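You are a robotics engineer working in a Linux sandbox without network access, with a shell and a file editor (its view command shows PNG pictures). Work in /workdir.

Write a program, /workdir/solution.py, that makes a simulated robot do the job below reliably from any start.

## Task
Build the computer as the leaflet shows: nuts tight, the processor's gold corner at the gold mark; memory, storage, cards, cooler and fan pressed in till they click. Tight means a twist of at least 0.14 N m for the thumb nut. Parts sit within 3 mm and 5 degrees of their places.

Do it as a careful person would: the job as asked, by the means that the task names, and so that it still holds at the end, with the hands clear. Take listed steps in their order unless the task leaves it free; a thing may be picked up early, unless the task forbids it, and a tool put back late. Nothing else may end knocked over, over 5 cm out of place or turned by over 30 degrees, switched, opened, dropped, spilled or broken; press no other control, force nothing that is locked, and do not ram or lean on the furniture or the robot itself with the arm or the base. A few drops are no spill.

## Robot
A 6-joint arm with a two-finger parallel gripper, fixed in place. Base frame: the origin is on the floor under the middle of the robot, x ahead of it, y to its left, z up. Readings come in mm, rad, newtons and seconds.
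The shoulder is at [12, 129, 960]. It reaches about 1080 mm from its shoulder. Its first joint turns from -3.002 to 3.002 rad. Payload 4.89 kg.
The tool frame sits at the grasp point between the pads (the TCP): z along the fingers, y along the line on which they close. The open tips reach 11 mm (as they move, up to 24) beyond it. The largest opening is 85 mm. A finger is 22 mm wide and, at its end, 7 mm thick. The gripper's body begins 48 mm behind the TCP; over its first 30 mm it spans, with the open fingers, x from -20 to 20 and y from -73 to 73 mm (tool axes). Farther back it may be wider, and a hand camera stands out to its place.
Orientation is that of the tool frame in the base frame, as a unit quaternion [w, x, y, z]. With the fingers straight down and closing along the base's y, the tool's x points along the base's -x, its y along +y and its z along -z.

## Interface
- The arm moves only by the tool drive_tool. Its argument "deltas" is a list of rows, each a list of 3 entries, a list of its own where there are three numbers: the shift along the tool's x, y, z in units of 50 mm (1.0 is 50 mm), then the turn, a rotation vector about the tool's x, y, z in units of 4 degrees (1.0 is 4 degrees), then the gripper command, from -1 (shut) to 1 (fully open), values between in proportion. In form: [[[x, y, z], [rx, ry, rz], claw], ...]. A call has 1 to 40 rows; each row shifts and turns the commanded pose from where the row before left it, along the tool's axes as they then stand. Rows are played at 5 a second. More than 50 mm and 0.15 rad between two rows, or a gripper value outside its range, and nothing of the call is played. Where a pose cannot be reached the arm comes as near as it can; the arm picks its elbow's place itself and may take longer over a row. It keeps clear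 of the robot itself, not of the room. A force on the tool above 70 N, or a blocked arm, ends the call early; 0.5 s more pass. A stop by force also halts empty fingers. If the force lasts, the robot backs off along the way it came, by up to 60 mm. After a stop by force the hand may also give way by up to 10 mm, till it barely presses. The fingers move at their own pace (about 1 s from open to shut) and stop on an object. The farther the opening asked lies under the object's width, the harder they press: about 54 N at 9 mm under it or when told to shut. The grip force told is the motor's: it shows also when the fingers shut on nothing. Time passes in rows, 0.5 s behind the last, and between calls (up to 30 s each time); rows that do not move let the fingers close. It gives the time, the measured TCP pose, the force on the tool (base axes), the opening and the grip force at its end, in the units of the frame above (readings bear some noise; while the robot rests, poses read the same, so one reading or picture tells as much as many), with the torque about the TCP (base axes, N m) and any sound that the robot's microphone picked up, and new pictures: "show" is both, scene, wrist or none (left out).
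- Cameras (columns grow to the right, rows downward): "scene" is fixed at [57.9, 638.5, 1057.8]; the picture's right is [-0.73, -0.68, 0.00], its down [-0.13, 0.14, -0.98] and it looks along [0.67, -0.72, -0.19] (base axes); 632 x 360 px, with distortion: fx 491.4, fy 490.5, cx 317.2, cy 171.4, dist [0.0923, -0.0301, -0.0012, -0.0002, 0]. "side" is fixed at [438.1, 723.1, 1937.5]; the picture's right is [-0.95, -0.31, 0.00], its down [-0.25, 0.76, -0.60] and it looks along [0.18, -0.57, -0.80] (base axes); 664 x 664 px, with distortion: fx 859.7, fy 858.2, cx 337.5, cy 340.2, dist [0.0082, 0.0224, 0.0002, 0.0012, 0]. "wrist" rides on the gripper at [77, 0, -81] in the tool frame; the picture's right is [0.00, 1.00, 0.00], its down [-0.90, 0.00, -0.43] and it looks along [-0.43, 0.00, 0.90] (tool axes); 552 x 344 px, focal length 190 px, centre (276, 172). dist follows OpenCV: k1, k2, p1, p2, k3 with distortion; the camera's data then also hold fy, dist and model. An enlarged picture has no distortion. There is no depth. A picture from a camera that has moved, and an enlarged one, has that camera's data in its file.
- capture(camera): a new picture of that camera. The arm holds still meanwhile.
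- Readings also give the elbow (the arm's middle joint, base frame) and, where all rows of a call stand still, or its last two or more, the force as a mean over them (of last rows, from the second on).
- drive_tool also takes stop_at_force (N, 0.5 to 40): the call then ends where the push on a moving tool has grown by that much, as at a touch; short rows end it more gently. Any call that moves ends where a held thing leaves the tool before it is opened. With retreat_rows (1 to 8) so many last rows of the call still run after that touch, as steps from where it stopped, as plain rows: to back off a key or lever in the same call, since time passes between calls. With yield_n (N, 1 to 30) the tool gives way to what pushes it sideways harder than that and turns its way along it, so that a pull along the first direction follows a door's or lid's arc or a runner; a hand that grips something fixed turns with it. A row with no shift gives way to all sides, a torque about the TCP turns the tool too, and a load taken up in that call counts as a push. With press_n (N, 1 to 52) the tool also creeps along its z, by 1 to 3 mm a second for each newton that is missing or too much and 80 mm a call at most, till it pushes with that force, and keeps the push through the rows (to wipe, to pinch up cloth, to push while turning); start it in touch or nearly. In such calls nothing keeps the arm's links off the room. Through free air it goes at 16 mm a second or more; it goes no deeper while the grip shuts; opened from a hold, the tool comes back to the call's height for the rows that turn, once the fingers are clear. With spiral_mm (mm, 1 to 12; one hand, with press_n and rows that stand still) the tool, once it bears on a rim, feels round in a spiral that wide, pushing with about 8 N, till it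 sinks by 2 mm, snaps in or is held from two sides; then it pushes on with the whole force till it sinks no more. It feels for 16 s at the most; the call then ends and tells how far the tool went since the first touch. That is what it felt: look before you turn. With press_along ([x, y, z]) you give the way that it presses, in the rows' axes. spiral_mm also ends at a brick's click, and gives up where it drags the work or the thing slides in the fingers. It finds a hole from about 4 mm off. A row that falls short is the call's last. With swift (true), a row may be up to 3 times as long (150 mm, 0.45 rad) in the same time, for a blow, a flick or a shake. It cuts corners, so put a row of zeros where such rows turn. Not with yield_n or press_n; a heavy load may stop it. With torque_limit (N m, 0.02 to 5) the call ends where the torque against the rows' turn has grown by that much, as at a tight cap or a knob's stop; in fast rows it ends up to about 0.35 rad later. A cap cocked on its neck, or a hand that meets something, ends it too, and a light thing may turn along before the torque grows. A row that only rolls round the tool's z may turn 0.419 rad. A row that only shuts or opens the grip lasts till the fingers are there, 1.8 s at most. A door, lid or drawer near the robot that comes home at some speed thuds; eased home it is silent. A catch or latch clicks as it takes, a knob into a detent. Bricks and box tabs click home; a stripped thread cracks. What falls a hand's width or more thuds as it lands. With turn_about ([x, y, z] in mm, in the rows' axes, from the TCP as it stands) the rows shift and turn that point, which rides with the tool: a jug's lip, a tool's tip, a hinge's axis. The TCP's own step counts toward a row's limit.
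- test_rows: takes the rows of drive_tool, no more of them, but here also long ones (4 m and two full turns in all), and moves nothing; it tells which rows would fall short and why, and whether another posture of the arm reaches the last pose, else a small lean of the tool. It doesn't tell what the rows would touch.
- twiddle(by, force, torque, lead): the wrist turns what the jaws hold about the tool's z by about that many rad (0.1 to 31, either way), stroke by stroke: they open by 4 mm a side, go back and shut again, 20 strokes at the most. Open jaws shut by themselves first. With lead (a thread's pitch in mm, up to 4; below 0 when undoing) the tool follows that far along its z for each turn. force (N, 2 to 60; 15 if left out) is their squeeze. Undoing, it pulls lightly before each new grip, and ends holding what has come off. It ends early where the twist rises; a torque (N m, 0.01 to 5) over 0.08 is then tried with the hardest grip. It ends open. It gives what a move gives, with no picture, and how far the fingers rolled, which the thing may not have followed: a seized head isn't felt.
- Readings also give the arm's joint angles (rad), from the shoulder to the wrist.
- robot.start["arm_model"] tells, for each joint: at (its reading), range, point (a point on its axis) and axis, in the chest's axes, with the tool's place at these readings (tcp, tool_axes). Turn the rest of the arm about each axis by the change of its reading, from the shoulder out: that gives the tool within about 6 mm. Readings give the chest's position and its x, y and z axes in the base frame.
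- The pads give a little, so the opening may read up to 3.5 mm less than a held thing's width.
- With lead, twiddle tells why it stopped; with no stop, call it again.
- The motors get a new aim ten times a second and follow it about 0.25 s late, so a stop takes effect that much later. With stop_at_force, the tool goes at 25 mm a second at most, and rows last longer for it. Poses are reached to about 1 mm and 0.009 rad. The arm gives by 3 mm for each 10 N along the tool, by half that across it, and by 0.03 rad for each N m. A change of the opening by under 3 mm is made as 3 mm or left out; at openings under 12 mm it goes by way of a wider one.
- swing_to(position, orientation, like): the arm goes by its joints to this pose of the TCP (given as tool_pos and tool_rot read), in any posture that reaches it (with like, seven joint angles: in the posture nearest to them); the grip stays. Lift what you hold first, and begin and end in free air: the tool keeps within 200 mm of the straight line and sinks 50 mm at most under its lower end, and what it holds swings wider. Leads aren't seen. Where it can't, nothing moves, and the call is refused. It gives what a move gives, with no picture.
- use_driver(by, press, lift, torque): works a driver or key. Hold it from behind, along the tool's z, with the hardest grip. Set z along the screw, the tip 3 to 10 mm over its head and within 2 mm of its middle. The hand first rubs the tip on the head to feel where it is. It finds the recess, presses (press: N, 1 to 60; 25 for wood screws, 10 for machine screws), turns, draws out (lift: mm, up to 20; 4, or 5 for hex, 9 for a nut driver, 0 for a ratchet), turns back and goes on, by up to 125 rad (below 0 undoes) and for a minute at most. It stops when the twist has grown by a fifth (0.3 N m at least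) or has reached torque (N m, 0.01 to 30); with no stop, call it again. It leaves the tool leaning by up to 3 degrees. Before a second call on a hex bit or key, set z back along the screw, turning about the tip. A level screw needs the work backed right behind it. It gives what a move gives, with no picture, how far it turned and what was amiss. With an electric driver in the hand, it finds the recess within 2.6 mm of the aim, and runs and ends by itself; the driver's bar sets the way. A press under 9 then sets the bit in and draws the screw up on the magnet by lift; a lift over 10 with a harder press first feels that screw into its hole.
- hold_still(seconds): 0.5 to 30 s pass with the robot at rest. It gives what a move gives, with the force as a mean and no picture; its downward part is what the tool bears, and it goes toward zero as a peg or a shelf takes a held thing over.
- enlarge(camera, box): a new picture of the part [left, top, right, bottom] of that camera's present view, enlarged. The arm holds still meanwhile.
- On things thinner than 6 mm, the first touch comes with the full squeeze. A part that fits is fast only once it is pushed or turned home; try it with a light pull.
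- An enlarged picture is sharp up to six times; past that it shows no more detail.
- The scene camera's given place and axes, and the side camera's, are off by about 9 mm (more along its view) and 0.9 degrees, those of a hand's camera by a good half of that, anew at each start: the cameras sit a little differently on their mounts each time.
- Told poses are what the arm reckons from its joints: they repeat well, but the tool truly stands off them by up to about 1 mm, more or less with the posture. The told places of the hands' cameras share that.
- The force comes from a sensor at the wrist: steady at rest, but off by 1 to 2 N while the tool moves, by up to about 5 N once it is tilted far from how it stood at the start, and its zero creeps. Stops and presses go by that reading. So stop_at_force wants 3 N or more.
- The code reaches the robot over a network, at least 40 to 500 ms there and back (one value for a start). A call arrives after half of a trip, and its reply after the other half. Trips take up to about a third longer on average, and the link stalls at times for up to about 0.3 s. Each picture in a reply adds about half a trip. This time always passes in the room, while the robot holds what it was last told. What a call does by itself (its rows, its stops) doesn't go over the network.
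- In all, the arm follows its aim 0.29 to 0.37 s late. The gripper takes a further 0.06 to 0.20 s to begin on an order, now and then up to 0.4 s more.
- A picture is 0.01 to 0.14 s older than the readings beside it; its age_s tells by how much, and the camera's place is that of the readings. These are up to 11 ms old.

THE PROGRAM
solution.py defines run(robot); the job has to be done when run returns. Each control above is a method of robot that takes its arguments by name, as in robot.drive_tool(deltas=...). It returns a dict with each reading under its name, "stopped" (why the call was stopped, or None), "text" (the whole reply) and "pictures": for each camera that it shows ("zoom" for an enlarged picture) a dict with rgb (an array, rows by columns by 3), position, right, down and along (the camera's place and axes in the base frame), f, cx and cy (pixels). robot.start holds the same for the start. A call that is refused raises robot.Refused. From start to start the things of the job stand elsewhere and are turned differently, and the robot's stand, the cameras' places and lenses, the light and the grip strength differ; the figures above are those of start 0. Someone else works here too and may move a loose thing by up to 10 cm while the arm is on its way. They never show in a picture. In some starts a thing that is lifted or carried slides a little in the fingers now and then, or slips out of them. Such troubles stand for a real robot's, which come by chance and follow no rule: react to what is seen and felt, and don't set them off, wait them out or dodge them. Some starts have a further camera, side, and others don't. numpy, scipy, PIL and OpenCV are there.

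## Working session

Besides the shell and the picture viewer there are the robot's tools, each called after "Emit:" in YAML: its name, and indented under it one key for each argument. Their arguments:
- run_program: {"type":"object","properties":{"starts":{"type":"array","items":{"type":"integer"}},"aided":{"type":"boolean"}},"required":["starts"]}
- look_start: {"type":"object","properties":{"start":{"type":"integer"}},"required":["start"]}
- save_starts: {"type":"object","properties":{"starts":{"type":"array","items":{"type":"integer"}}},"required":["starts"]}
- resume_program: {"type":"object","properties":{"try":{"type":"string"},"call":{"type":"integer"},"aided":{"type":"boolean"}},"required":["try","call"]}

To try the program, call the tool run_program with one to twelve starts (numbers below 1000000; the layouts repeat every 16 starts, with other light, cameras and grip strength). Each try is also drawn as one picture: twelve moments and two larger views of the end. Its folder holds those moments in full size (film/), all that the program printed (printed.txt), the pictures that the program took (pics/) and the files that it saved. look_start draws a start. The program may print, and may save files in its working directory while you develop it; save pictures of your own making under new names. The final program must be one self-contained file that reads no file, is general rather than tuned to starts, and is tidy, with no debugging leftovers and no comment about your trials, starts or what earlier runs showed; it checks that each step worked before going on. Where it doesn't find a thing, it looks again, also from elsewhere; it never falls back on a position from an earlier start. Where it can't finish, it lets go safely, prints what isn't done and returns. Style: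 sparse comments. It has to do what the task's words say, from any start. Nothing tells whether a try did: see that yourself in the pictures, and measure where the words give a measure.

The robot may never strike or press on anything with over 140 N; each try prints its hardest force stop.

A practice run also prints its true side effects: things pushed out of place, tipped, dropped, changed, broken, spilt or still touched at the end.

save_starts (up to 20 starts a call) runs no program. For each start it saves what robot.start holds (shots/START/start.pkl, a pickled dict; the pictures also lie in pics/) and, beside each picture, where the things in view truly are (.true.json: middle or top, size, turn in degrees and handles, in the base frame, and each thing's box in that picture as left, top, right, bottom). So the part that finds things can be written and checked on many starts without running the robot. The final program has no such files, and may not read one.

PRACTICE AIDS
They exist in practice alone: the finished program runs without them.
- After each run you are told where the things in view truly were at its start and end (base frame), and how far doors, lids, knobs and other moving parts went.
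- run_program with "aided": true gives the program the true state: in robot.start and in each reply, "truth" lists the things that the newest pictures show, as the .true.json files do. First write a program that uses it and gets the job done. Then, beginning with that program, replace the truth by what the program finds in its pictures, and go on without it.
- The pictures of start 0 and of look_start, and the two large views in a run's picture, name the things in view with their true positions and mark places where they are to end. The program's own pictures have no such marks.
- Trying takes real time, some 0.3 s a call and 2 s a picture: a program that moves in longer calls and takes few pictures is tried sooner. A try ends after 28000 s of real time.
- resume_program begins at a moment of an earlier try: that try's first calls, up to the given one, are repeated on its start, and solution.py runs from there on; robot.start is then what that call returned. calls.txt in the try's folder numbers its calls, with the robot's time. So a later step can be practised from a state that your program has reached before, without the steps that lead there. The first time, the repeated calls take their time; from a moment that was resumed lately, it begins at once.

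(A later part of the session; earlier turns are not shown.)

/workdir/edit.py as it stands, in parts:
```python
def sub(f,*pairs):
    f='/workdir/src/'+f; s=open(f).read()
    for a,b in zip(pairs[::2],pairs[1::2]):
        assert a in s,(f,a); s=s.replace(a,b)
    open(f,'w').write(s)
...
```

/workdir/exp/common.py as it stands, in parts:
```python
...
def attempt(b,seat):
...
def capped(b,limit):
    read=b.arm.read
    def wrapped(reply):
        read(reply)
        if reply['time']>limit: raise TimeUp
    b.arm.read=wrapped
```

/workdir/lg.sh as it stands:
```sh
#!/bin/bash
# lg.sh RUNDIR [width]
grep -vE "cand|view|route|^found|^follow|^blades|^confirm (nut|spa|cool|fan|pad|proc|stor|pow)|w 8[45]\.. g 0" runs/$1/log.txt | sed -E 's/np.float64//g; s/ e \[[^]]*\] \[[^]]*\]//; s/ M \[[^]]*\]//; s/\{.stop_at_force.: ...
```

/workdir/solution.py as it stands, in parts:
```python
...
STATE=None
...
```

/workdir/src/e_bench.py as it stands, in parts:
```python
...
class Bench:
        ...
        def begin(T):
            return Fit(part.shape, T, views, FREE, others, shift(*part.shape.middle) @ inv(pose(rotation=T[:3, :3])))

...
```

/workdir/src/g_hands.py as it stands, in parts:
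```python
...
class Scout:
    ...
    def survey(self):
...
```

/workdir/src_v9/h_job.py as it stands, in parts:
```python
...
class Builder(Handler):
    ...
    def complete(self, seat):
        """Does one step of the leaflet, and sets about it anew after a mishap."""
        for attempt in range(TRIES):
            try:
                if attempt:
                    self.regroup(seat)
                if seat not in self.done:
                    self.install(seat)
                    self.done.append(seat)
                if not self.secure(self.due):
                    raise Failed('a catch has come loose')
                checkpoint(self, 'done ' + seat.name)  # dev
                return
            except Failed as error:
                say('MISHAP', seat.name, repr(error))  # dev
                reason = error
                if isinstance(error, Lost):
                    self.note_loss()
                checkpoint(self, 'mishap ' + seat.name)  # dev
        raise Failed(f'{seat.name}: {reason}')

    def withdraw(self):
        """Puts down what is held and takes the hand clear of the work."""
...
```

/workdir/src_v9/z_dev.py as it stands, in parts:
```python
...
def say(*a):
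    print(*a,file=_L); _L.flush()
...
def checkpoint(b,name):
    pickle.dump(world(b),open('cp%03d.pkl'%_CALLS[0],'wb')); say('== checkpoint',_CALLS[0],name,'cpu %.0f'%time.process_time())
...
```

View /tmp/a.png

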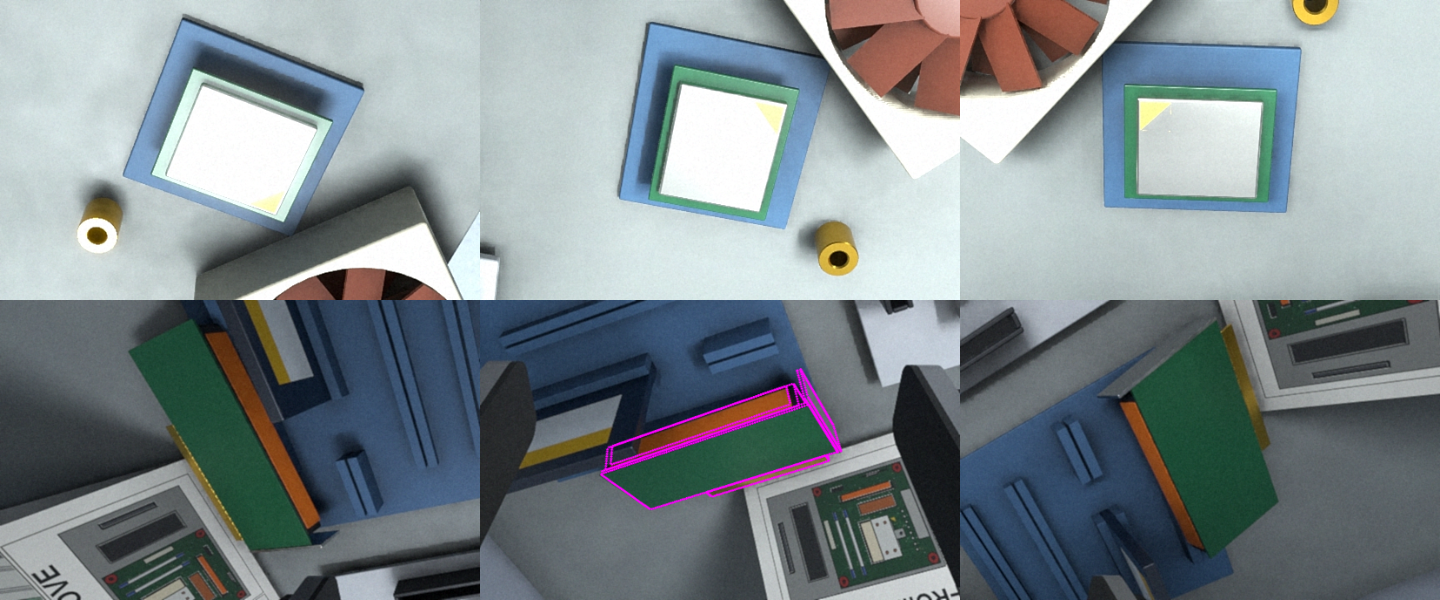

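```bash
cd /workdir && python3 - <<'E'
from edit import *
sub('h_job.py',"""            except Failed as error:
                say('MISHAP', seat.name, repr(error))  # dev
""","""            except Exception as error:
                say('MISHAP', seat.name, repr(error), '' if isinstance(error, Failed) else __import__('traceback').format_exc())  # dev
""")
sub('h_job.py',"""    except Failed as error:
        print('Stopped:', error)""","""    except Exception as error:
        print('Stopped:', error)""")
sub('h_job.py',"""    except Failed as error:
        print('The hand could not""","""    except Exception as error:
        print('The hand could not""")
E
cat > exp/all.py <<'E'
def run(robot):
    b,arm,P,S=begin(robot)
    capped(b,3200)
    try:
        if not STATE: b.survey(); checkpoint(b,'surveyed')
        for s in b.seats:
            if s not in b.done and not attempt(b,s) and s.name in('mainboard',): break
        b.withdraw()
    except TimeUp: print('time up')
    say('END',len(b.done)); print('done',len(b.done))
E
cat exp/mockall.sh; time bash exp/mockall.sh 2>&1 | tail -20; ./mk.sh exp/all.py
```

```text
for ks in "0,1,2,3,4,5" "6,8,9,12,13,14"; do (python3 - > /tmp/m_$ks.txt 2>&1 <<F
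from exp.mock import *
for k in ($ks): whole(k)
F
) & done; wait; cat /tmp/m_*.txt | uniq | cut -c1-200 | head -70
layout 5 time 929 calls 375 cpu 35 worst (np.float64(1.1), 'insert storage module') ['cooler', 'fan', 'PSU moved']
   route 125 0 -6.0 insert storage module
   SLIDE_GRIP ([5, -7, 59], [0.0, 0.0, -1.0], 'y') [-35.89  -0.    23.8    0.     0.38  -0.  ] take graphics card
   SLIDE_GRIP ([0, 0, 58], [0.0, 0.0, -1.0], 'y') [-33.2    0.    26.15   0.     0.52  -0.  ] take drive
   leans [('graphics card', ([-25, -7, 52], [0.4, 0.0, -0.9], 'y'), 26), ('drive', ([-30, 0, 58], [0.5, 0.0, -0.9], 'y'), 16)]
layout 6 time 1195 calls 463 cpu 62 worst (np.float64(0.2), 'take fan') ['cooler', 'fan', 'fan']
   route 125 0 -5.8 insert storage module
   SLIDE_GRIP ([0, 0, 30], [0.0, 0.0, -1.0], 'y') [-33.22   0.    16.3   -0.     0.38   0.  ] take memory stick 1
   leans [('memory stick 1', ([-30, 0, 30], [0.4, 0.0, -0.9], 'y'), -6), ('fan', ([2, 0, 22], [-0.9, 0.0, -0.4], 'y'), -2)]
layout 8 time 880 calls 360 cpu 17 worst (np.float64(0.5), 'insert storage module') []
   SLIDE_GRIP ([5, -7, 59], [0.0, 0.0, -1.0], 'y') [-10.3    0.    16.86  -0.     0.79   0.  ] take graphics card
   leans [('graphics card', ([5, -7, 59], [0.7, 0.0, -0.7], 'y'), 6)]
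layout 9 time 889 calls 359 cpu 17 worst (np.float64(0.5), 'insert storage module') []
   leans [('storage module', ([-26, 0, 17], [0.0, 0.0, -1.0], 'y'), -12)]
layout 12 time 901 calls 361 cpu 35 worst (np.float64(0.8), 'take spacer 3') ['mainboard']
   SLIDE_GRIP ([5, -7, 59], [0.0, 0.0, -1.0], 'y') [-23.77   0.    22.     0.     0.52  -0.  ] take graphics card
   leans [('graphics card', ([-10, -7, 52], [0.5, 0.0, -0.9], 'y'), 16)]
layout 13 time 1025 calls 402 cpu 38 worst (np.float64(0.7), 'take fan') ['cooler', 'fan']
   leans []
layout 14 time 853 calls 350 cpu 8 worst (np.float64(1.1), 'insert storage module') []
real	2m59.719s
user	4m39.957s
sys	0m0.479s
```

Emit:
run_program:
  starts: [256,257,258,259,260,261,262,263,264,265,268,269]

```text
start 256: the program ran to its end; ended at 2299 s after 846 calls; force stops 0; side effects: none; picture: runs/031_start256/film.png
truly, at the start (base frame, mm): mainboard middle [851.0, 225.0, 756.0], turned -84.0 degrees; spacer middle [683.0, 170.0, 747.0], turned 102.0 degrees; spacer middle [683.0, 39.0, 747.0], turned -178.0 degrees; spacer middle [617.0, -120.0, 747.0], turned -132.0 degrees; spacer middle [641.0, -188.0, 747.0], turned 131.0 degrees; processor middle [652.0, 125.0, 754.0], turned -90.0 degrees; power supply middle [701.0, -425.0, 781.0], turned 13.0 degrees; drive middle [875.0, -455.0, 778.0], turned 0.0 degrees; thumb nut middle [665.0, -42.0, 747.0], turned -45.0 degrees; thumb nut middle [674.0, -130.0, 747.0], turned 15.0 degrees; thumb nut middle [657.0, -231.0, 747.0], turned -87.0 degrees; thumb nut middle [612.0, -261.0, 747.0], turned -29.0 degrees; storage module middle [609.0, -459.0, 747.0], turned -92.0 degrees; memory stick middle [789.0, -415.0, 761.0], turned 0.0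 degrees; memory stick middle [829.0, -415.0, 761.0], turned 0.0 degrees; cooler middle [653.0, 321.0, 782.0], turned -112.0 degrees
truly, at the end (base frame, mm): mainboard middle [820.0, -54.0, 780.0], turned -90.0 degrees; spacer middle [915.0, 45.0, 757.0], turned -11.0 degrees; spacer middle [726.0, 44.0, 757.0], turned 173.0 degrees; spacer middle [915.0, -154.0, 757.0], turned -111.0 degrees; spacer middle [727.0, -154.0, 757.0], turned 139.0 degrees; processor middle [855.0, -33.0, 771.0], turned -89.0 degrees; power supply middle [822.0, -208.0, 791.0], turned 90.0 degrees; drive middle [821.0, -263.0, 785.0], turned 90.0 degrees; thumb nut middle [726.0, 44.0, 773.0], turned 97.0 degrees; thumb nut middle [727.0, -154.0, 773.0], turned -132.0 degrees; thumb nut middle [915.0, -153.0, 773.0], turned 55.0 degrees; thumb nut middle [914.0, 45.0, 773.0], turned 147.0 degrees; storage module middle [789.0, -29.0, 773.0], turned -90.0 degrees; memory stick middle [847.0, -104.0, 784.0], turned 91.0 degrees; memory stick middle [847.0, -129.0, 784.0], turned 91.0 degrees; cooler middle [648.0, -122.0, 784.0], turned -44.0 degrees
FAILED cooler Failed('cooler: it was not found')
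FAILED fan Failed('fan: matmul: Input operand 0 does not have enough dimensions (has 0, guf
done 17

start 257: the program ran to its end; ended at 1462 s after 633 calls; force stops 0; side effects: none; picture: runs/031_start257/film.png
truly, at the start (base frame, mm): mainboard middle [949.0, 264.0, 756.0], turned 112.0 degrees; spacer middle [625.0, 216.0, 747.0], turned 93.0 degrees; spacer middle [666.0, -30.0, 747.0], turned -171.0 degrees; spacer middle [624.0, -249.0, 747.0], turned -159.0 degrees; spacer middle [664.0, -70.0, 747.0], turned -49.0 degrees; processor middle [652.0, 125.0, 754.0], turned -90.0 degrees; power supply middle [684.0, -389.0, 781.0], turned -41.0 degrees; drive middle [875.0, -455.0, 778.0], turned 0.0 degrees; thumb nut middle [636.0, -133.0, 747.0], turned -15.0 degrees; thumb nut middle [624.0, -177.0, 747.0], turned -30.0 degrees; thumb nut middle [670.0, -221.0, 747.0], turned 167.0 degrees; thumb nut middle [583.0, -278.0, 747.0], turned 150.0 degrees; storage module middle [711.0, -518.0, 747.0], turned -119.0 degrees; memory stick middle [789.0, -415.0, 761.0], turned 0.0 degrees; memory stick middle [829.0, -415.0, 761.0], turned 0.0 degrees; cooler middle [656.0, 338.0, 782.0], turned -162.0 degrees
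truly, at the end (base frame, mm): mainboard middle [831.0, -55.0, 780.0], turned -92.0 degrees; spacer middle [929.0, 41.0, 757.0], turned 72.0 degrees; spacer middle [740.0, 47.0, 757.0], turned -158.0 degrees; spacer middle [921.0, -157.0, 757.0], turned -142.0 degrees; spacer middle [734.0, -150.0, 757.0], turned -53.0 degrees; processor middle [745.0, 100.0, 742.0], turned 122.0 degrees; power supply middle [827.0, -207.0, 791.0], turned 88.0 degrees; drive middle [825.0, -262.0, 785.0], turned 88.0 degrees; thumb nut middle [740.0, 47.0, 773.0], turned 145.0 degrees; thumb nut middle [922.0, -157.0, 773.0], turned 113.0 degrees; thumb nut middle [734.0, -151.0, 773.0], turned -51.0 degrees; thumb nut middle [928.0, 41.0, 773.0], turned -41.0 degrees; storage module middle [801.0, -29.0, 773.0], turned -92.0 degrees; memory stick middle [856.0, -106.0, 784.0], turned 88.0 degrees; memory stick middle [855.0, -131.0, 784.0], turned 88.0 degrees; cooler middle [867.0, -40.0, 827.0], turned -92.0 degrees
FAILED processor Failed('processor: found no way to grip it')
done 18

start 258: the program ran to its end; ended at 1392 s after 644 calls; force stops 0; side effects: none; picture: runs/031_start258/film.png
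truly, at the start (base frame, mm): mainboard middle [887.0, 130.0, 756.0], turned -91.0 degrees; spacer middle [728.0, -35.0, 747.0], turned 127.0 degrees; spacer middle [654.0, -155.0, 747.0], turned 111.0 degrees; spacer middle [780.0, -430.0, 747.0], turned -91.0 degrees; spacer middle [725.0, -87.0, 747.0], turned -125.0 degrees; processor middle [702.0, 25.0, 754.0], turned -90.0 degrees; power supply middle [767.0, -541.0, 781.0], turned 22.0 degrees; drive middle [925.0, -555.0, 778.0], turned 0.0 degrees; thumb nut middle [730.0, -367.0, 747.0], turned -3.0 degrees; thumb nut middle [709.0, -171.0, 747.0], turned 168.0 degrees; thumb nut middle [704.0, -295.0, 747.0], turned 114.0 degrees; thumb nut middle [730.0, -430.0, 747.0], turned -87.0 degrees; storage module middle [670.0, -594.0, 747.0], turned -51.0 degrees; memory stick middle [839.0, -515.0, 761.0], turned 0.0 degrees; memory stick middle [879.0, -515.0, 761.0], turned 0.0 degrees; cooler middle [687.0, 196.0, 782.0], turned 99.0 degrees
truly, at the end (base frame, mm): mainboard middle [871.0, -154.0, 780.0], turned -90.0 degrees; spacer middle [776.0, -55.0, 757.0], turned 138.0 degrees; spacer middle [776.0, -254.0, 757.0], turned 106.0 degrees; spacer middle [965.0, -253.0, 757.0], turned -26.0 degrees; spacer middle [964.0, -56.0, 757.0], turned -125.0 degrees; processor middle [906.0, -135.0, 771.0], turned -90.0 degrees; power supply middle [871.0, -308.0, 791.0], turned 90.0 degrees; drive middle [870.0, -362.0, 785.0], turned 90.0 degrees; thumb nut middle [965.0, -253.0, 773.0], turned 67.0 degrees; thumb nut middle [777.0, -55.0, 773.0], turned -55.0 degrees; thumb nut middle [777.0, -253.0, 773.0], turned -115.0 degrees; thumb nut middle [965.0, -55.0, 773.0], turned 81.0 degrees; storage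 module middle [840.0, -130.0, 773.0], turned -90.0 degrees; memory stick middle [897.0, -204.0, 784.0], turned 90.0 degrees; memory stick middle [897.0, -229.0, 784.0], turned 90.0 degrees; cooler middle [906.0, -138.0, 827.0], turned -90.0 degrees
done 19

start 259: the program ran to its end; ended at 1343 s after 589 calls; force stops 0; side effects: none; picture: runs/031_start259/film.png
truly, at the start (base frame, mm): mainboard middle [943.0, 159.0, 756.0], turned -95.0 degrees; spacer middle [579.0, -179.0, 747.0], turned 114.0 degrees; spacer middle [623.0, -489.0, 747.0], turned -14.0 degrees; spacer middle [593.0, -226.0, 747.0], turned 129.0 degrees; spacer middle [530.0, -132.0, 747.0], turned -128.0 degrees; processor middle [602.0, 25.0, 754.0], turned -90.0 degrees; power supply middle [637.0, -608.0, 781.0], turned 74.0 degrees; drive middle [825.0, -555.0, 778.0], turned 0.0 degrees; thumb nut middle [550.0, -253.0, 747.0], turned -147.0 degrees; thumb nut middle [632.0, -190.0, 747.0], turned -101.0 degrees; thumb nut middle [562.0, -402.0, 747.0], turned 81.0 degrees; thumb nut middle [574.0, -316.0, 747.0], turned 39.0 degrees; storage module middle [654.0, -446.0, 747.0], turned 1.0 degrees; memory stick middle [739.0, -515.0, 761.0], turned 0.0 degrees; memory stick middle [779.0, -515.0, 761.0], turned 0.0 degrees; cooler middle [687.0, 180.0, 782.0], turned -8.0 degrees
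truly, at the end (base frame, mm): mainboard middle [773.0, -155.0, 780.0], turned -90.0 degrees; spacer middle [678.0, -56.0, 757.0], turned 140.0 degrees; spacer middle [866.0, -254.0, 757.0], turned 6.0 degrees; spacer middle [679.0, -254.0, 757.0], turned 136.0 degrees; spacer middle [867.0, -56.0, 757.0], turned -102.0 degrees; processor middle [808.0, -135.0, 771.0], turned -90.0 degrees; power supply middle [772.0, -308.0, 791.0], turned 90.0 degrees; drive middle [772.0, -363.0, 785.0], turned 90.0 degrees; thumb nut middle [866.0, -254.0, 773.0], turned 7.0 degrees; thumb nut middle [678.0, -56.0, 773.0], turned 42.0 degrees; thumb nut middle [866.0, -56.0, 773.0], turned -118.0 degrees; thumb nut middle [678.0, -254.0, 773.0], turned -169.0 degrees; storage module middle [742.0, -130.0, 773.0], turned -90.0 degrees; memory stick middle [799.0, -205.0, 784.0], turned 90.0 degrees; memory stick middle [799.0, -230.0, 784.0], turned 90.0 degrees; cooler middle [808.0, -139.0, 827.0], turned -90.0 degrees
done 19

start 260: the program ran to its end; ended at 1388 s after 595 calls; force stops 1, the hardest at 70 N; side effects: none; picture: runs/031_start260/film.png
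truly, at the start (base frame, mm): mainboard middle [917.0, 259.0, 756.0], turned -93.0 degrees; spacer middle [668.0, 33.0, 747.0], turned -122.0 degrees; spacer middle [1018.0, 26.0, 747.0], turned -126.0 degrees; spacer middle [752.0, -268.0, 747.0], turned 91.0 degrees; spacer middle [707.0, 117.0, 747.0], turned 154.0 degrees; processor middle [702.0, 175.0, 754.0], turned -90.0 degrees; power supply middle [779.0, -369.0, 781.0], turned 3.0 degrees; drive middle [925.0, -405.0, 778.0], turned 0.0 degrees; thumb nut middle [678.0, -20.0, 747.0], turned 154.0 degrees; thumb nut middle [725.0, -100.0, 747.0], turned -153.0 degrees; thumb nut middle [708.0, -219.0, 747.0], turned 134.0 degrees; thumb nut middle [640.0, -188.0, 747.0], turned 179.0 degrees; storage module middle [697.0, -374.0, 747.0], turned -74.0 degrees; memory stick middle [839.0, -365.0, 761.0], turned 0.0 degrees; memory stick middle [879.0, -365.0, 761.0], turned 0.0 degrees; cooler middle [702.0, 377.0, 782.0], turned -57.0 degrees
truly, at the end (base frame, mm): mainboard middle [872.0, -5.0, 780.0], turned -90.0 degrees; spacer middle [966.0, 94.0, 757.0], turned -119.0 degrees; spacer middle [966.0, -104.0, 757.0], turned -125.0 degrees; spacer middle [777.0, -104.0, 757.0], turned 161.0 degrees; spacer middle [777.0, 93.0, 757.0], turned 150.0 degrees; processor middle [907.0, 15.0, 771.0], turned -90.0 degrees; power supply middle [872.0, -158.0, 791.0], turned 90.0 degrees; drive middle [872.0, -213.0, 785.0], turned 90.0 degrees; thumb nut middle [777.0, 94.0, 773.0], turned -51.0 degrees; thumb nut middle [778.0, -104.0, 773.0], turned -7.0 degrees; thumb nut middle [966.0, -104.0, 773.0], turned -73.0 degrees; thumb nut middle [965.0, 94.0, 773.0], turned -22.0 degrees; storage module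 middle [841.0, 20.0, 773.0], turned -90.0 degrees; memory stick middle [898.0, -55.0, 784.0], turned 90.0 degrees; memory stick middle [898.0, -80.0, 784.0], turned 90.0 degrees; cooler middle [907.0, 12.0, 827.0], turned -90.0 degrees
done 19

start 261: the program ran to its end; ended at 1250 s after 628 calls; force stops 0; side effects: pc nut2 on the floor; picture: runs/031_start261/film.png
truly, at the start (base frame, mm): mainboard middle [795.0, 224.0, 756.0], turned -178.0 degrees; spacer middle [868.0, -128.0, 747.0], turned 163.0 degrees; spacer middle [527.0, -166.0, 747.0], turned -37.0 degrees; spacer middle [535.0, -66.0, 747.0], turned 18.0 degrees; spacer middle [575.0, -276.0, 747.0], turned 103.0 degrees; processor middle [552.0, 75.0, 754.0], turned -90.0 degrees; power supply middle [635.0, -432.0, 781.0], turned 0.0 degrees; drive middle [775.0, -505.0, 778.0], turned 0.0 degrees; thumb nut middle [550.0, -110.0, 747.0], turned -146.0 degrees; thumb nut middle [538.0, -208.0, 747.0], turned -114.0 degrees; thumb nut middle [546.0, -357.0, 747.0], turned 174.0 degrees; thumb nut middle [525.0, -433.0, 747.0], turned -131.0 degrees; storage module middle [557.0, -556.0, 747.0], turned 155.0 degrees; memory stick middle [689.0, -465.0, 761.0], turned 0.0 degrees; memory stick middle [729.0, -465.0, 761.0], turned 0.0 degrees; cooler middle [513.0, 170.0, 782.0], turned 96.0 degrees
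truly, at the end (base frame, mm): mainboard middle [721.0, -105.0, 780.0], turned -90.0 degrees; spacer middle [815.0, -204.0, 757.0], turned 151.0 degrees; spacer middle [816.0, -6.0, 757.0], turned -17.0 degrees; spacer middle [627.0, -5.0, 757.0], turned 31.0 degrees; spacer middle [627.0, -205.0, 757.0], turned 120.0 degrees; processor middle [756.0, -85.0, 771.0], turned -90.0 degrees; power supply middle [721.0, -258.0, 791.0], turned 90.0 degrees; drive middle [721.0, -313.0, 785.0], turned 90.0 degrees; thumb nut middle [627.0, -6.0, 773.0], turned -6.0 degrees; thumb nut middle [627.0, -204.0, 773.0], turned 35.0 degrees; thumb nut middle [1074.0, -318.0, 11.0], turned -160.0 degrees; thumb nut middle [815.0, -6.0, 773.0], turned 54.0 degrees; storage module middle [690.0, -79.0, 773.0], turned 90.0 degrees; memory stick middle [747.0, -155.0, 784.0], turned 90.0 degrees; memory stick middle [747.0, -180.0, 784.0], turned 90.0 degrees; cooler middle [756.0, -88.0, 827.0], turned -90.0 degrees
FAILED nut 3 Failed('nut 3: it was not found')
done 18

start 262: the program ran to its end; ended at 2232 s after 889 calls; force stops 2, the hardest at 70 N; side effects: none; picture: runs/031_start262/film.png
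truly, at the start (base frame, mm): mainboard middle [937.0, 210.0, 756.0], turned -90.0 degrees; spacer middle [799.0, 191.0, 747.0], turned -5.0 degrees; spacer middle [698.0, 190.0, 747.0], turned 21.0 degrees; spacer middle [752.0, 65.0, 747.0], turned -132.0 degrees; spacer middle [785.0, -2.0, 747.0], turned 1.0 degrees; processor middle [752.0, 125.0, 754.0], turned -90.0 degrees; power supply middle [815.0, -406.0, 781.0], turned 11.0 degrees; drive middle [975.0, -455.0, 778.0], turned 0.0 degrees; thumb nut middle [743.0, -74.0, 747.0], turned 138.0 degrees; thumb nut middle [738.0, -138.0, 747.0], turned 52.0 degrees; thumb nut middle [779.0, -200.0, 747.0], turned -175.0 degrees; thumb nut middle [739.0, -217.0, 747.0], turned 162.0 degrees; storage module middle [723.0, -532.0, 747.0], turned 13.0 degrees; memory stick middle [889.0, -415.0, 761.0], turned 0.0 degrees; memory stick middle [929.0, -415.0, 761.0], turned 0.0 degrees; cooler middle [745.0, 275.0, 782.0], turned -177.0 degrees
truly, at the end (base frame, mm): mainboard middle [918.0, -54.0, 780.0], turned -89.0 degrees; spacer middle [1013.0, -151.0, 757.0], turned -55.0 degrees; spacer middle [1009.0, 47.0, 757.0], turned 2.0 degrees; spacer middle [825.0, -153.0, 757.0], turned -156.0 degrees; spacer middle [822.0, 44.0, 757.0], turned -4.0 degrees; processor middle [952.0, -34.0, 771.0], turned -89.0 degrees; power supply middle [920.0, -207.0, 791.0], turned 91.0 degrees; drive middle [920.0, -261.0, 785.0], turned 91.0 degrees; thumb nut middle [822.0, 44.0, 773.0], turned -62.0 degrees; thumb nut middle [1013.0, -151.0, 773.0], turned 99.0 degrees; thumb nut middle [825.0, -154.0, 773.0], turned -38.0 degrees; thumb nut middle [1010.0, 47.0, 773.0], turned -120.0 degrees; storage module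 middle [887.0, -30.0, 773.0], turned 91.0 degrees; memory stick middle [945.0, -104.0, 784.0], turned 91.0 degrees; memory stick middle [945.0, -129.0, 784.0], turned 91.0 degrees; cooler middle [953.0, -37.0, 827.0], turned -89.0 degrees
done 19

start 263: the program ran to its end; ended at 1225 s after 591 calls; force stops 0; side effects: none; picture: runs/031_start263/film.png
truly, at the start (base frame, mm): mainboard middle [763.0, 260.0, 756.0], turned 163.0 degrees; spacer middle [564.0, 53.0, 747.0], turned 68.0 degrees; spacer middle [583.0, -56.0, 747.0], turned 33.0 degrees; spacer middle [504.0, 180.0, 747.0], turned -150.0 degrees; spacer middle [560.0, -289.0, 747.0], turned 36.0 degrees; processor middle [552.0, 125.0, 754.0], turned -90.0 degrees; power supply middle [580.0, -421.0, 781.0], turned -50.0 degrees; drive middle [775.0, -455.0, 778.0], turned 0.0 degrees; thumb nut middle [539.0, -51.0, 747.0], turned 113.0 degrees; thumb nut middle [568.0, -173.0, 747.0], turned 74.0 degrees; thumb nut middle [604.0, -311.0, 747.0], turned -118.0 degrees; thumb nut middle [510.0, -310.0, 747.0], turned 62.0 degrees; storage module middle [512.0, -127.0, 747.0], turned 71.0 degrees; memory stick middle [689.0, -415.0, 761.0], turned 0.0 degrees; memory stick middle [729.0, -415.0, 761.0], turned 0.0 degrees; cooler middle [537.0, 278.0, 782.0], turned 75.0 degrees
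truly, at the end (base frame, mm): mainboard middle [719.0, -56.0, 780.0], turned -89.0 degrees; spacer middle [624.0, 42.0, 757.0], turned 72.0 degrees; spacer middle [625.0, -156.0, 757.0], turned 26.0 degrees; spacer middle [812.0, 44.0, 757.0], turned -166.0 degrees; spacer middle [815.0, -153.0, 757.0], turned 51.0 degrees; processor middle [754.0, -35.0, 771.0], turned -89.0 degrees; power supply middle [720.0, -208.0, 791.0], turned 91.0 degrees; drive middle [721.0, -264.0, 785.0], turned 91.0 degrees; thumb nut middle [624.0, 43.0, 773.0], turned -104.0 degrees; thumb nut middle [626.0, -155.0, 773.0], turned -141.0 degrees; thumb nut middle [814.0, -153.0, 773.0], turned 72.0 degrees; thumb nut middle [812.0, 45.0, 773.0], turned -123.0 degrees; storage module middle [688.0, -31.0, 773.0], turned 91.0 degrees; memory stick middle [746.0, -105.0, 784.0], turned 91.0 degrees; memory stick middle [746.0, -130.0, 784.0], turned 91.0 degrees; cooler middle [754.0, -39.0, 827.0], turned -90.0 degrees
done 19

start 264: the program ran to its end; ended at 1421 s after 624 calls; force stops 0; side effects: none; picture: runs/031_start264/film.png
truly, at the start (base frame, mm): mainboard middle [824.0, 144.0, 756.0], turned 176.0 degrees; spacer middle [563.0, -167.0, 747.0], turned -69.0 degrees; spacer middle [542.0, -131.0, 747.0], turned 96.0 degrees; spacer middle [624.0, 138.0, 747.0], turned 40.0 degrees; spacer middle [553.0, -357.0, 747.0], turned -95.0 degrees; processor middle [552.0, 25.0, 754.0], turned -90.0 degrees; power supply middle [624.0, -494.0, 781.0], turned -169.0 degrees; drive middle [775.0, -555.0, 778.0], turned 0.0 degrees; thumb nut middle [530.0, -207.0, 747.0], turned 0.0 degrees; thumb nut middle [523.0, -264.0, 747.0], turned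 166.0 degrees; thumb nut middle [490.0, -323.0, 747.0], turned -108.0 degrees; thumb nut middle [527.0, -466.0, 747.0], turned 1.0 degrees; storage module middle [561.0, -633.0, 747.0], turned 149.0 degrees; memory stick middle [689.0, -515.0, 761.0], turned 0.0 degrees; memory stick middle [729.0, -515.0, 761.0], turned 0.0 degrees; cooler middle [545.0, 254.0, 782.0], turned 122.0 degrees
truly, at the end (base frame, mm): mainboard middle [722.0, -154.0, 780.0], turned -90.0 degrees; spacer middle [627.0, -254.0, 757.0], turned -71.0 degrees; spacer middle [627.0, -55.0, 757.0], turned 124.0 degrees; spacer middle [815.0, -55.0, 757.0], turned 25.0 degrees; spacer middle [816.0, -253.0, 757.0], turned -74.0 degrees; processor middle [757.0, -133.0, 771.0], turned -90.0 degrees; power supply middle [721.0, -307.0, 791.0], turned -90.0 degrees; drive middle [721.0, -362.0, 785.0], turned -90.0 degrees; thumb nut middle [627.0, -56.0, 773.0], turned 164.0 degrees; thumb nut middle [628.0, -254.0, 773.0], turned -51.0 degrees; thumb nut middle [816.0, -253.0, 773.0], turned 48.0 degrees; thumb nut middle [815.0, -55.0, 773.0], turned 163.0 degrees; storage module middle [691.0, -129.0, 773.0], turned 90.0 degrees; memory stick middle [748.0, -204.0, 784.0], turned 90.0 degrees; memory stick middle [748.0, -229.0, 784.0], turned 90.0 degrees; cooler middle [757.0, -137.0, 827.0], turned -89.0 degrees
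done 19

start 265: the program ran to its end; ended at 1506 s after 647 calls; force stops 0; side effects: none; picture: runs/031_start265/film.png
truly, at the start (base frame, mm): mainboard middle [859.0, 116.0, 756.0], turned 11.0 degrees; spacer middle [581.0, -52.0, 747.0], turned 68.0 degrees; spacer middle [623.0, -345.0, 747.0], turned 46.0 degrees; spacer middle [683.0, 109.0, 747.0], turned -27.0 degrees; spacer middle [639.0, -401.0, 747.0], turned -62.0 degrees; processor middle [652.0, 25.0, 754.0], turned -90.0 degrees; power supply middle [707.0, -530.0, 781.0], turned 0.0 degrees; drive middle [875.0, -555.0, 778.0], turned 0.0 degrees; thumb nut middle [629.0, -143.0, 747.0], turned -173.0 degrees; thumb nut middle [594.0, -249.0, 747.0], turned -174.0 degrees; thumb nut middle [639.0, -270.0, 747.0], turned -128.0 degrees; thumb nut middle [679.0, -327.0, 747.0], turned 152.0 degrees; storage module middle [630.0, -566.0, 747.0], turned -79.0 degrees; memory stick middle [789.0, -515.0, 761.0], turned 0.0 degrees; memory stick middle [829.0, -515.0, 761.0], turned 0.0 degrees; cooler middle [662.0, 199.0, 793.0], turned -84.0 degrees
truly, at the end (base frame, mm): mainboard middle [821.0, -154.0, 780.0], turned -90.0 degrees; spacer middle [728.0, -56.0, 757.0], turned 85.0 degrees; spacer middle [727.0, -253.0, 757.0], turned 67.0 degrees; spacer middle [916.0, -56.0, 757.0], turned -82.0 degrees; spacer middle [916.0, -254.0, 757.0], turned -40.0 degrees; processor middle [856.0, -134.0, 771.0], turned -90.0 degrees; power supply middle [822.0, -307.0, 791.0], turned 90.0 degrees; drive middle [821.0, -363.0, 785.0], turned 90.0 degrees; thumb nut middle [728.0, -55.0, 773.0], turned -22.0 degrees; thumb nut middle [916.0, -56.0, 773.0],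 turned -16.0 degrees; thumb nut middle [916.0, -254.0, 773.0], turned 22.0 degrees; thumb nut middle [728.0, -253.0, 773.0], turned -80.0 degrees; storage module middle [790.0, -129.0, 773.0], turned -90.0 degrees; memory stick middle [847.0, -204.0, 784.0], turned 90.0 degrees; memory stick middle [847.0, -229.0, 784.0], turned 90.0 degrees; cooler middle [856.0, -138.0, 827.0], turned -91.0 degrees
done 19

start 268: the program ran to its end; ended at 1404 s after 648 calls; force stops 0; side effects: none; picture: runs/031_start268/film.png
truly, at the start (base frame, mm): mainboard middle [738.0, -246.0, 756.0], turned 50.0 degrees; spacer middle [461.0, -165.0, 747.0], turned -10.0 degrees; spacer middle [370.0, -332.0, 747.0], turned 128.0 degrees; spacer middle [299.0, -600.0, 747.0], turned 167.0 degrees; spacer middle [268.0, -383.0, 747.0], turned 68.0 degrees; processor middle [514.0, -196.0, 754.0], turned -135.0 degrees; power supply middle [115.0, -607.0, 781.0], turned -42.0 degrees; drive middle [262.0, -764.0, 778.0], turned -45.0 degrees; thumb nut middle [299.0, -416.0, 747.0], turned 16.0 degrees; thumb nut middle [237.0, -502.0, 747.0], turned 113.0 degrees; thumb nut middle [229.0, -452.0, 747.0], turned -138.0 degrees; thumb nut middle [219.0, -548.0, 747.0], turned 9.0 degrees; storage module middle [208.0, -821.0, 747.0], turned 139.0 degrees; memory stick middle [229.0, -674.0, 761.0], turned -45.0 degrees; memory stick middle [257.0, -702.0, 761.0], turned -45.0 degrees; cooler middle [662.0, -44.0, 782.0], turned 155.0 degrees
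truly, at the end (base frame, mm): mainboard middle [507.0, -442.0, 780.0], turned -135.0 degrees; spacer middle [644.0, -437.0, 757.0], turned -31.0 degrees; spacer middle [509.0, -305.0, 757.0], turned 139.0 degrees; spacer middle [504.0, -578.0, 757.0], turned -128.0 degrees; spacer middle [370.0, -446.0, 757.0], turned 63.0 degrees; processor middle [546.0, -452.0, 771.0], turned -135.0 degrees; power supply middle [400.0, -551.0, 791.0], turned 46.0 degrees; drive middle [361.0, -589.0, 785.0], turned 45.0 degrees; thumb nut middle [509.0, -305.0, 773.0], turned 179.0 degrees; thumb nut middle [504.0, -578.0, 773.0], turned -102.0 degrees; thumb nut middle [370.0, -446.0, 773.0], turned 14.0 degrees; thumb nut middle [643.0, -437.0, 773.0], turned -141.0 degrees; storage module middle [503.0, -402.0, 773.0], turned 45.0 degrees; memory stick middle [491.0, -495.0, 784.0], turned 45.0 degrees; memory stick middle [473.0, -513.0, 784.0], turned 45.0 degrees; cooler middle [544.0, -454.0, 827.0], turned -135.0 degrees
done 19

start 269: the program ran to its end; ended at 1327 s after 622 calls; force stops 1, the hardest at 70 N; side effects: none; picture: runs/031_start269/film.png
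truly, at the start (base frame, mm): mainboard middle [924.0, 149.0, 756.0], turned -95.0 degrees; spacer middle [837.0, 338.0, 747.0], turned -152.0 degrees; spacer middle [661.0, 23.0, 747.0], turned 68.0 degrees; spacer middle [653.0, -390.0, 747.0], turned 37.0 degrees; spacer middle [721.0, 14.0, 747.0], turned -35.0 degrees; processor middle [702.0, 75.0, 754.0], turned -90.0 degrees; power supply middle [756.0, -489.0, 781.0], turned 3.0 degrees; drive middle [925.0, -505.0, 778.0], turned 0.0 degrees; thumb nut middle [706.0, -169.0, 747.0], turned 115.0 degrees; thumb nut middle [728.0, -364.0, 747.0], turned 85.0 degrees; thumb nut middle [705.0, -236.0, 747.0], turned -136.0 degrees; thumb nut middle [646.0, -305.0, 747.0], turned -98.0 degrees; storage module middle [685.0, -499.0, 747.0], turned -73.0 degrees; memory stick middle [839.0, -465.0, 761.0], turned 0.0 degrees; memory stick middle [879.0, -465.0, 761.0], turned 0.0 degrees; cooler middle [685.0, 314.0, 782.0], turned 171.0 degrees
truly, at the end (base frame, mm): mainboard middle [870.0, -105.0, 780.0], turned -90.0 degrees; spacer middle [964.0, -6.0, 757.0], turned -169.0 degrees; spacer middle [964.0, -204.0, 757.0], turned 49.0 degrees; spacer middle [777.0, -203.0, 757.0], turned 42.0 degrees; spacer middle [776.0, -6.0, 757.0], turned -32.0 degrees; processor middle [905.0, -85.0, 771.0], turned -91.0 degrees; power supply middle [870.0, -258.0, 791.0], turned 90.0 degrees; drive middle [870.0, -312.0, 785.0], turned 90.0 degrees; thumb nut middle [777.0, -6.0, 773.0], turned -99.0 degrees; thumb nut middle [964.0, -204.0, 773.0], turned 168.0 degrees; thumb nut middle [776.0, -204.0, 773.0], turned 5.0 degrees; thumb nut middle [965.0, -6.0, 773.0], turned 60.0 degrees; storage module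 middle [839.0, -80.0, 773.0], turned -90.0 degrees; memory stick middle [896.0, -155.0, 784.0], turned 90.0 degrees; memory stick middle [896.0, -180.0, 784.0], turned 90.0 degrees; cooler middle [905.0, -89.0, 827.0], turned -90.0 degrees
done 19
```

```bash
cd /workdir && for s in 256 257 258 259 260 261 262 263 264 265 268 269; do echo "== $s"; grep -n "MISHAP\|FAILED\|DISLODGE\|ASIDE\|force on the tool\|70 N\|EXAMINED\|thud" runs/031_start$s/log.txt | sed -E 's/np.float64//g; s/ e \[[^]]*\] \[[^]]*\]//; s/ M \[[^]]*\]//' | cut -c1-170 | head -14; done
```

```text
== 256
469:MISHAP nut 2 Failed('it is not on its stud') 
519:DISLODGE 0 (([-18, 0, 10], [1.0, 0.2, 0.0], 'z'), (9.3), (3.3)) None
731:MISHAP nut 2 Failed('it could not be gripped') 
829:DISLODGE 0 (([1, -4, 7], [-1.0, 0.1, 0.0], 'z'), (15.0), (0.7)) None
1379:MISHAP cooler Failed('it would not click') 
1458:MISHAP cooler Failed('it was not found') 
1528:MISHAP cooler Failed('it was not found') 
1598:MISHAP cooler Failed('it was not found') 
1668:MISHAP cooler Failed('it was not found') 
1738:MISHAP cooler Failed('it was not found') 
1740:FAILED cooler Failed('cooler: it was not found')
1744:MISHAP fan ValueError('matmul: Input operand 0 does not have enough dimensions (has 0, gufunc core with signature (n?,k),(k,m?)->(n?,m?) requires 1)') Traceback (mos
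1758:MISHAP fan ValueError('matmul: Input operand 0 does not have enough dimensions (has 0, gufunc core with signature (n?,k),(k,m?)->(n?,m?) requires 1)') Traceback (mos
1772:MISHAP fan ValueError('matmul: Input operand 0 does not have enough dimensions (has 0, gufunc core with signature (n?,k),(k,m?)->(n?,m?) requires 1)') Traceback (mos
== 257
771:MISHAP processor Lost('it slipped from the fingers') 
903:DISLODGE 0 None None
904:MISHAP processor Failed('found no way to grip it') 
913:DISLODGE 0 None None
914:MISHAP processor Failed('found no way to grip it') 
923:DISLODGE 0 None None
924:MISHAP processor Failed('found no way to grip it') 
933:DISLODGE 0 None None
934:MISHAP processor Failed('found no way to grip it') 
943:DISLODGE 0 None None
944:MISHAP processor Failed('found no way to grip it') 
946:FAILED processor Failed('processor: found no way to grip it')
== 258
775:MISHAP processor Lost('it slipped from the fingers') 
== 259
659:MISHAP storage module Lost('it slipped from the fingers') 
== 260
276:  #89 202.4 n8 at [ 965.  -103.7  776.7] F [-1.5 -0.8  4.3] w 12.8 g 55 {'press_n': 11.55, 'spiral_mm': 3} the tool went since the first touch: [1.8, 0.6, -26.6] | st
== 261
515:  #231 497.5 n39 at [ 554.3 -352.9  891.5] F [-0.5 -0.4  0.8] w 0.0 g 38  heard: thud | stopped in row 8: the held thing left the tool; the commanded pose is now the 
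516:MISHAP nut 3 Lost('it slipped from the fingers') 
518:  #232 498.8 n3 at [ 554.3 -352.6  941.6] F [-0.4  0.3 -0.1] w 0.0 g 37  heard: thud, thud
562:MISHAP nut 3 Failed('it was not found') 
609:MISHAP nut 3 Failed('it was not found') 
655:MISHAP nut 3 Failed('it was not found') 
701:MISHAP nut 3 Failed('it was not found') 
747:MISHAP nut 3 Failed('it was not found') 
749:FAILED nut 3 Failed('nut 3: it was not found')
910:ASIDE power supply 0.14963906935413057
== 262
307:MISHAP spacer 3 Lost('it slipped from the fingers') 
442:DISLODGE 0 (([7, 3, 7], [-1.0, 0.1, 0.0], 'z'), (14.2), (1.8)) None
556:  #205 523.2 n8 at [1011.7   45.8  777.3] F [-0.1  0.5  0.8] w 13.0 g 60 {'press_n': 11.06, 'spiral_mm': 3} stopped in row 8: the force on the tool passed its limit a
558:  #206 524.1 n2 at [1011.8   45.8  775.9] F [-20.2   0.   30.8] w 22.0 g 1  stopped in row 1: the force on the tool passed its limit at 70 N (the readings are from af
1516:  #783 1925.0 n28 at [813.7 269.2 938.5] F [ 0.1 -0.3  0. ] w 0.0 g 38  heard: thud | stopped in row 8: the held thing left the tool; the commanded pose is now the m
1517:MISHAP graphics card Lost('it slipped from the fingers') 
== 263
== 264
1109:MISHAP drive Lost('it slipped from the fingers') 
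== 265
1061:MISHAP graphics card Lost('it slipped from the fingers') 
1111:DISLODGE 0 (([-10, -5, 35], [0.7, -0.7, -0.2], 'z'), (69.8), (7.0)) None
== 268
276:MISHAP spacer 3 Lost('it slipped from the fingers') 
1142:MISHAP graphics card Failed('it would not click') 
== 269
313:  #112 204.3 n8 at [875.6  -8.6 798.7] F [-1.4 -1.3  3.2] w 24.0 g 50 {'press_n': 8.25, 'spiral_mm': 3} the tool went since the first touch: [0.2, -1.2, -0.8] | stopp
```

```bash
cd /workdir && for s in 256 257 258 259 260 261 262 263 264 265 268 269; do d=runs/031_start$s; echo $s $(ls -lt --time-style=full-iso $d | awk 'NR==2{print $7}' | cut -c1-8) $(ls -ltr --time-style=full-iso $d | awk 'NR==2{print $7}' | cut -c1-8) $(grep checkpoint $d/log.txt | tail -1) $(grep -c "^  view" $d/log.txt); done; ls -l --time-style=full-iso solution.py; ls runs/031_start258 | grep -v pkl; uptime
```

```text
256 21:43:20 00:00:00 == checkpoint 845 done power supply cpu 3817 278
257 20:31:31 00:00:00 == checkpoint 632 done power supply cpu 229 178
258 20:32:13 00:00:00 == checkpoint 643 done power supply cpu 178 169
259 20:28:22 00:00:00 == checkpoint 588 done power supply cpu 141 169
260 20:29:52 00:00:00 == checkpoint 594 done power supply cpu 105 165
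261 20:23:37 00:00:00 == checkpoint 627 done power supply cpu 145 209
262 20:51:35 00:00:00 == checkpoint 888 done power supply cpu 262 225
263 20:30:03 00:00:00 == checkpoint 590 done power supply cpu 108 160
264 20:31:02 00:00:00 == checkpoint 623 done power supply cpu 142 179
265 20:35:15 00:00:00 == checkpoint 646 done power supply cpu 260 180
268 20:31:35 00:00:00 == checkpoint 647 done power supply cpu 144 186
269 20:31:35 00:00:00 == checkpoint 621 done power supply cpu 114 164
-rw-r--r-- 1 agent agent 140832 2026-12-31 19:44:12.886286706 +0000 solution.py
calls.txt
film
film.png
log.txt
pics
printed.txt
solution.py
 22:06:23 up 1 day,  4:18,  0 users,  load average: 0.01, 0.02, 0.16
```

```bash
cd /workdir && ./lg.sh 031_start256 175 > /tmp/l256.txt; n=$(grep -n "MISHAP nut 2" /tmp/l256.txt | head -1 | cut -d: -f1); sed -n "$((n-26)),$((n+6))p" /tmp/l256.txt; echo ......; n=$(grep -n "MISHAP cooler" /tmp/l256.txt | head -1 | cut -d: -f1); sed -n "$((n-52)),$((n+3))p" /tmp/l256.txt
```

```text
 #176 415.4 n2 at [726.1 43.6 838.5] F [ 0. -0.1 -0.4] w 28.1 g 0 
base tray [ 0.4 0.3 -0.1 0. 0.1 0.7] sup 0.99 36
register [ 2.5 1.4 -0. 0.1 0.1 0.4] sup 0.99 113
INSPECT nut 1 [ -0.1 0.5 1.8 -13.3 -5.1 0.2] sup 0.68 q 0.56 [135, 138]
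== checkpoint 179 done nut 1 cpu 64
START nut 2
STROKE 5.6 ([0, 0, 13], [0.0, 0.0, -1.0], 'y')
PLAN nut 2 (([0, 0, 13], [0.0, 0.0, -1.0], 'y'), 0, 0.0, '') 0.0 True
 #180 424.4 n30 at [ 674.9 -130.6 861.9] F [-0.6 0.2 0.1] w 28.1 g 0 
 #182 429.0 n15 at [ 675. -130.6 795.9] F [-0.5 0.3 0.2] w 28.1 g 0 sf5 
 #184 431.9 n7 at [ 674.7 -130.5 766.1] F [ 0. -0.1 0.2] w 28.1 g 0 sf5 
 #185 433.9 n2 at [ 674.7 -130.5 766.1] F [-0.1 -0.2 0.3] w 20.7 g 68 
 #186 435.7 n4 at [ 674.9 -130.2 785.6] F [-0.4 0. -0.2] w 20.7 g 69 
== checkpoint 186 taken nut 2 cpu 65
 #187 443.3 n32 at [ 728. -154.7 819.2] F [-0.1 0.2 -0.3] w 19.6 g 60 
base tray [-0. -0.4 0.1 -0. -0. -0.3] sup 0.96 23
register [ 0.7 -0.5 -0.4 1.3 0.1 0.2] sup 0.88 357
held nut 2 [-0. -0.3 -0.7 -0.1 1.9 -0. ] [-11.5 -0.4 -19.7 -0.6 690.3 -0. ] sup 0.28 0.46 gain 0.18 [93, 65] 
 #190 446.5 n4 at [ 727.3 -155.2 808.7] F [-0.2 -0.3 0. ] w 19.6 g 61 sf5 
 #191 447.9 n2 at [ 727.3 -155.1 808.7] F [ 0. -0.2 0. ] w 19.6 g 61 
 #192 449.8 n7 at [ 727.2 -155.2 798.6] F [-0.1 0. 0.9] w 19.6 g 60 sf5 row 6: touch
TOUCH nut 2 height 6.7
RESULT nut 2 astray 0.4 caught 0 height 6.7
 #193 451.4 n2 at [ 727.2 -155.2 798.6] F [-0.5 0.1 0.3] w 26.0 g 0 
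 #194 453.2 n4 at [ 727.2 -155.2 798.6] F [-0.8 0. 0. ] w 26.0 g 0 
 #195 455.0 n2 at [ 727.3 -155.4 797.6] F [-0.6 -0.1 0.2] w 17.9 g 0 
MISHAP nut 2 Failed('it is not on its stud') 
== checkpoint 195 mishap nut 2 cpu 65
 #196 456.7 n3 at [ 727.3 -155.2 848.3] F [-0.1 0. -0.1] w 17.9 g 0 
STROKE 5.6 ([0, 0, 13], [0.0, 0.0, -1.0], 'y')
PLAN nut 2 None inf True
DISLODGE 0 (([-18, 0, 10], [1.0, 0.2, 0.0], 'z'), (9.3), (3.3)) None
 #209 519.2 n21 at [ 763.7 -175. 886.9] F [-0.4 -0.2 0.3] w 18.4 g 0 
......
 #605 1532.8 n14 at [ 828.2 -415.2 817.9] F [-1.2 -0.2 1. ] w 14.7 g 0 sf5 
confirm memory stick 2 [ 0. 0.1 0.13 0. -0. 0. ] sup 0.75 q 0.55 279
 #607 1535.8 n7 at [ 827.9 -414.8 787.9] F [-1.4 0. 0.5] w 14.7 g 0 sf5 
 #608 1537.8 n2 at [ 828.4 -414.9 788. ] F [ 0.3 -0.3 1. ] w 6.0 g 67 
DRAW couple 0.04 [0.3 1.71 0.52] [ 0.04 -0.07 -0.13] rise -10.0 w 6.0/6.2
 #609 1539.8 n5 at [ 828.1 -415.6 798.2] F [-1.3 0.2 0.6] w 6.0 g 67 sf12 
DRAWN w 6.0
 #610 1541.5 n4 at [ 828. -415.4 818.1] F [-1.4 0.1 0.5] w 6.0 g 67 
== checkpoint 610 taken memory stick 2 cpu 145
 #611 1547.5 n24 at [ 846.6 -129.9 833. ] F [-1.2 -0.1 1. ] w 6.0 g 67 
base mainboard [-0.5 -0.6 -0.3 -1.3 -1. 1.3] sup 0.86 1281
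register [-0.1 -0.3 0.2 -1.1 0. 1.9] sup 0.92 753
held memory stick 2 [-0.3 -0.5 -0.4 -1.5 12.4 2.2] [-0.4 -0.4 -0.1 -2.8 22. 2.1] sup 0.69 0.70 gain 0.02 [253, 363] 
 #614 1551.1 n4 at [ 846. -129.3 822.1] F [-1.4 -0.4 0.9] w 6.0 g 67 sf5 
 #615 1552.5 n2 at [ 845.9 -129.2 822.1] F [-1.3 -0.5 0.9] w 6.0 g 67 
 #616 1554.2 n5 at [ 846.9 -129.3 814.7] F [-1.7 -0.4 -1.8] w 6.0 g 67 sf5 row 4: touch
TOUCH memory stick 2 height 4.3
 #617 1556.3 n5 at [ 847. -129.3 810.7] F [-5.8 1.1 12.8] w 6.0 g 67 {'press_n': 20.9} heard: snap
 #618 1557.8 n3 at [ 847. -129.3 810.6] F [1.8 0.9 1.4] w 6.0 g 67 {'press_n': 1.9} 
RESULT memory stick 2 astray 0.8 caught 1 height 0.2
 #619 1559.6 n2 at [ 845.9 -129.6 809.6] F [-0. 0.4 1.8] w 10.8 g 0 
 #620 1561.0 n2 at [ 845.8 -129.7 850.2] F [-1.4 -0.3 0.7] w 10.8 g 0 
base mainboard [-0.7 -0.4 -0.1 -1.5 -0.9 2.7] sup 0.78 1149
register [ 0.1 -0.1 0.4 -1. 0.3 2.3] sup 0.92 889
INSPECT memory stick 2 [ 0.2 -1.4 0.2 -41.5 -2.6 -4.5] sup 0.76 q 0.66 [280, 316]
== checkpoint 623 done memory stick 2 cpu 147
START cooler
PLAN cooler (([0, -24, 90], [-0.0, -0.4, -0.9], 'x'), 0, 0.0, '') 5.7 True
 #624 1569.9 n25 at [566.5 361.3 780.7] F [-1.6 -2.8 0.4] w 52.4 g 0 
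 #626 1572.6 n6 at [583.4 352.9 775.2] F [-1.5 -2.4 -0.1] w 52.4 g 0 sf5 
 else cooler [-0.25 0.11 0.09 -0.01 0. -0. ] sup 0.64 q 0.52 382
 else cooler [ 0.12 -0.13 0.31 -0. 0. -0. ] sup 0.60 q 0.48 379
 #628 1576.1 n8 at [609.3 341.6 763.9] F [-1.5 -2.8 0.5] w 52.4 g 0 sf5 
 #629 1578.0 n2 at [609.1 341.7 763.9] F [-1.7 -2.5 0.6] w 40.0 g 66 
 #630 1580.2 n5 at [609.5 341.8 783.4] F [-1.5 -2.8 -2.7] w 40.0 g 66 
== checkpoint 630 taken cooler cpu 148
 #631 1589.5 n40 at [836.8 -34.6 917.2] F [-1.9 0.9 -1.8] w 40.0 g 68 
 #632 1590.9 n2 at [837.5 -34.5 904.6] F [-1.8 0.7 -1.7] w 40.0 g 68 
base mainboard [-0.5 -0.6 -0.7 -0. -0.4 1.1] sup 0.57 457
register [-0.2 -0.8 0.1 -0.9 -0.4 0.4] sup 0.78 1170
held cooler [ 0.2 -0.4 0.3 1.8 -1.7 0.1] [ 8.9 -0.4 -12.9 -2.6 -454.9 4. ] sup 0.33 0.50 gain 0.18 [234, 539] 
 #635 1595.0 n4 at [836. -34.2 893.9] F [-1.9 0.9 -1.8] w 40.0 g 69 sf5 
 #636 1596.5 n2 at [836. -34.1 893.9] F [-2.1 0.8 -1.6] w 40.0 g 69 
 #637 1598.9 n7 at [835.8 -34.5 871.4] F [-1.6 0.6 -1.5] w 40.0 g 68 sf5 
TOUCH cooler height -4.1
RESULT cooler astray 0.8 caught 0 height -4.1
 #638 1600.5 n2 at [835.2 -33.6 871.6] F [-1.5 0.6 0.1] w 45.3 g 0 
 #639 1601.8 n2 at [849.7 -34. 908.1] F [-1.7 0.8 0.4] w 45.3 g 0 
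PRESS_ON cooler ([0, 0, 115], [0.0, 0.0, -1.0], 'x') 0.04401930910679694
 #641 1605.9 n7 at [856.3 -35.1 932.6] F [-0.6 -0.1 0.7] w 0.0 g 55 
 #642 1608.4 n8 at [856.8 -34.9 897.7] F [-0.7 -0.1 0.9] w 0.0 g 55 sf5 
 #643 1609.8 n2 at [856.5 -34.7 932.6] F [-1.3 -0.2 1. ] w 0.0 g 56 
MISHAP cooler Failed('it would not click') 
== checkpoint 643 mishap cooler cpu 150
 #644 1611.4 n3 at [856.4 -34.7 982.7] F [-1.2 0. 0.8] w 0.0 g 55 
 else cooler [-3.42 -0.74 0.7 0.05 0.05 0. ] sup 0.31 q 0.07 668
```

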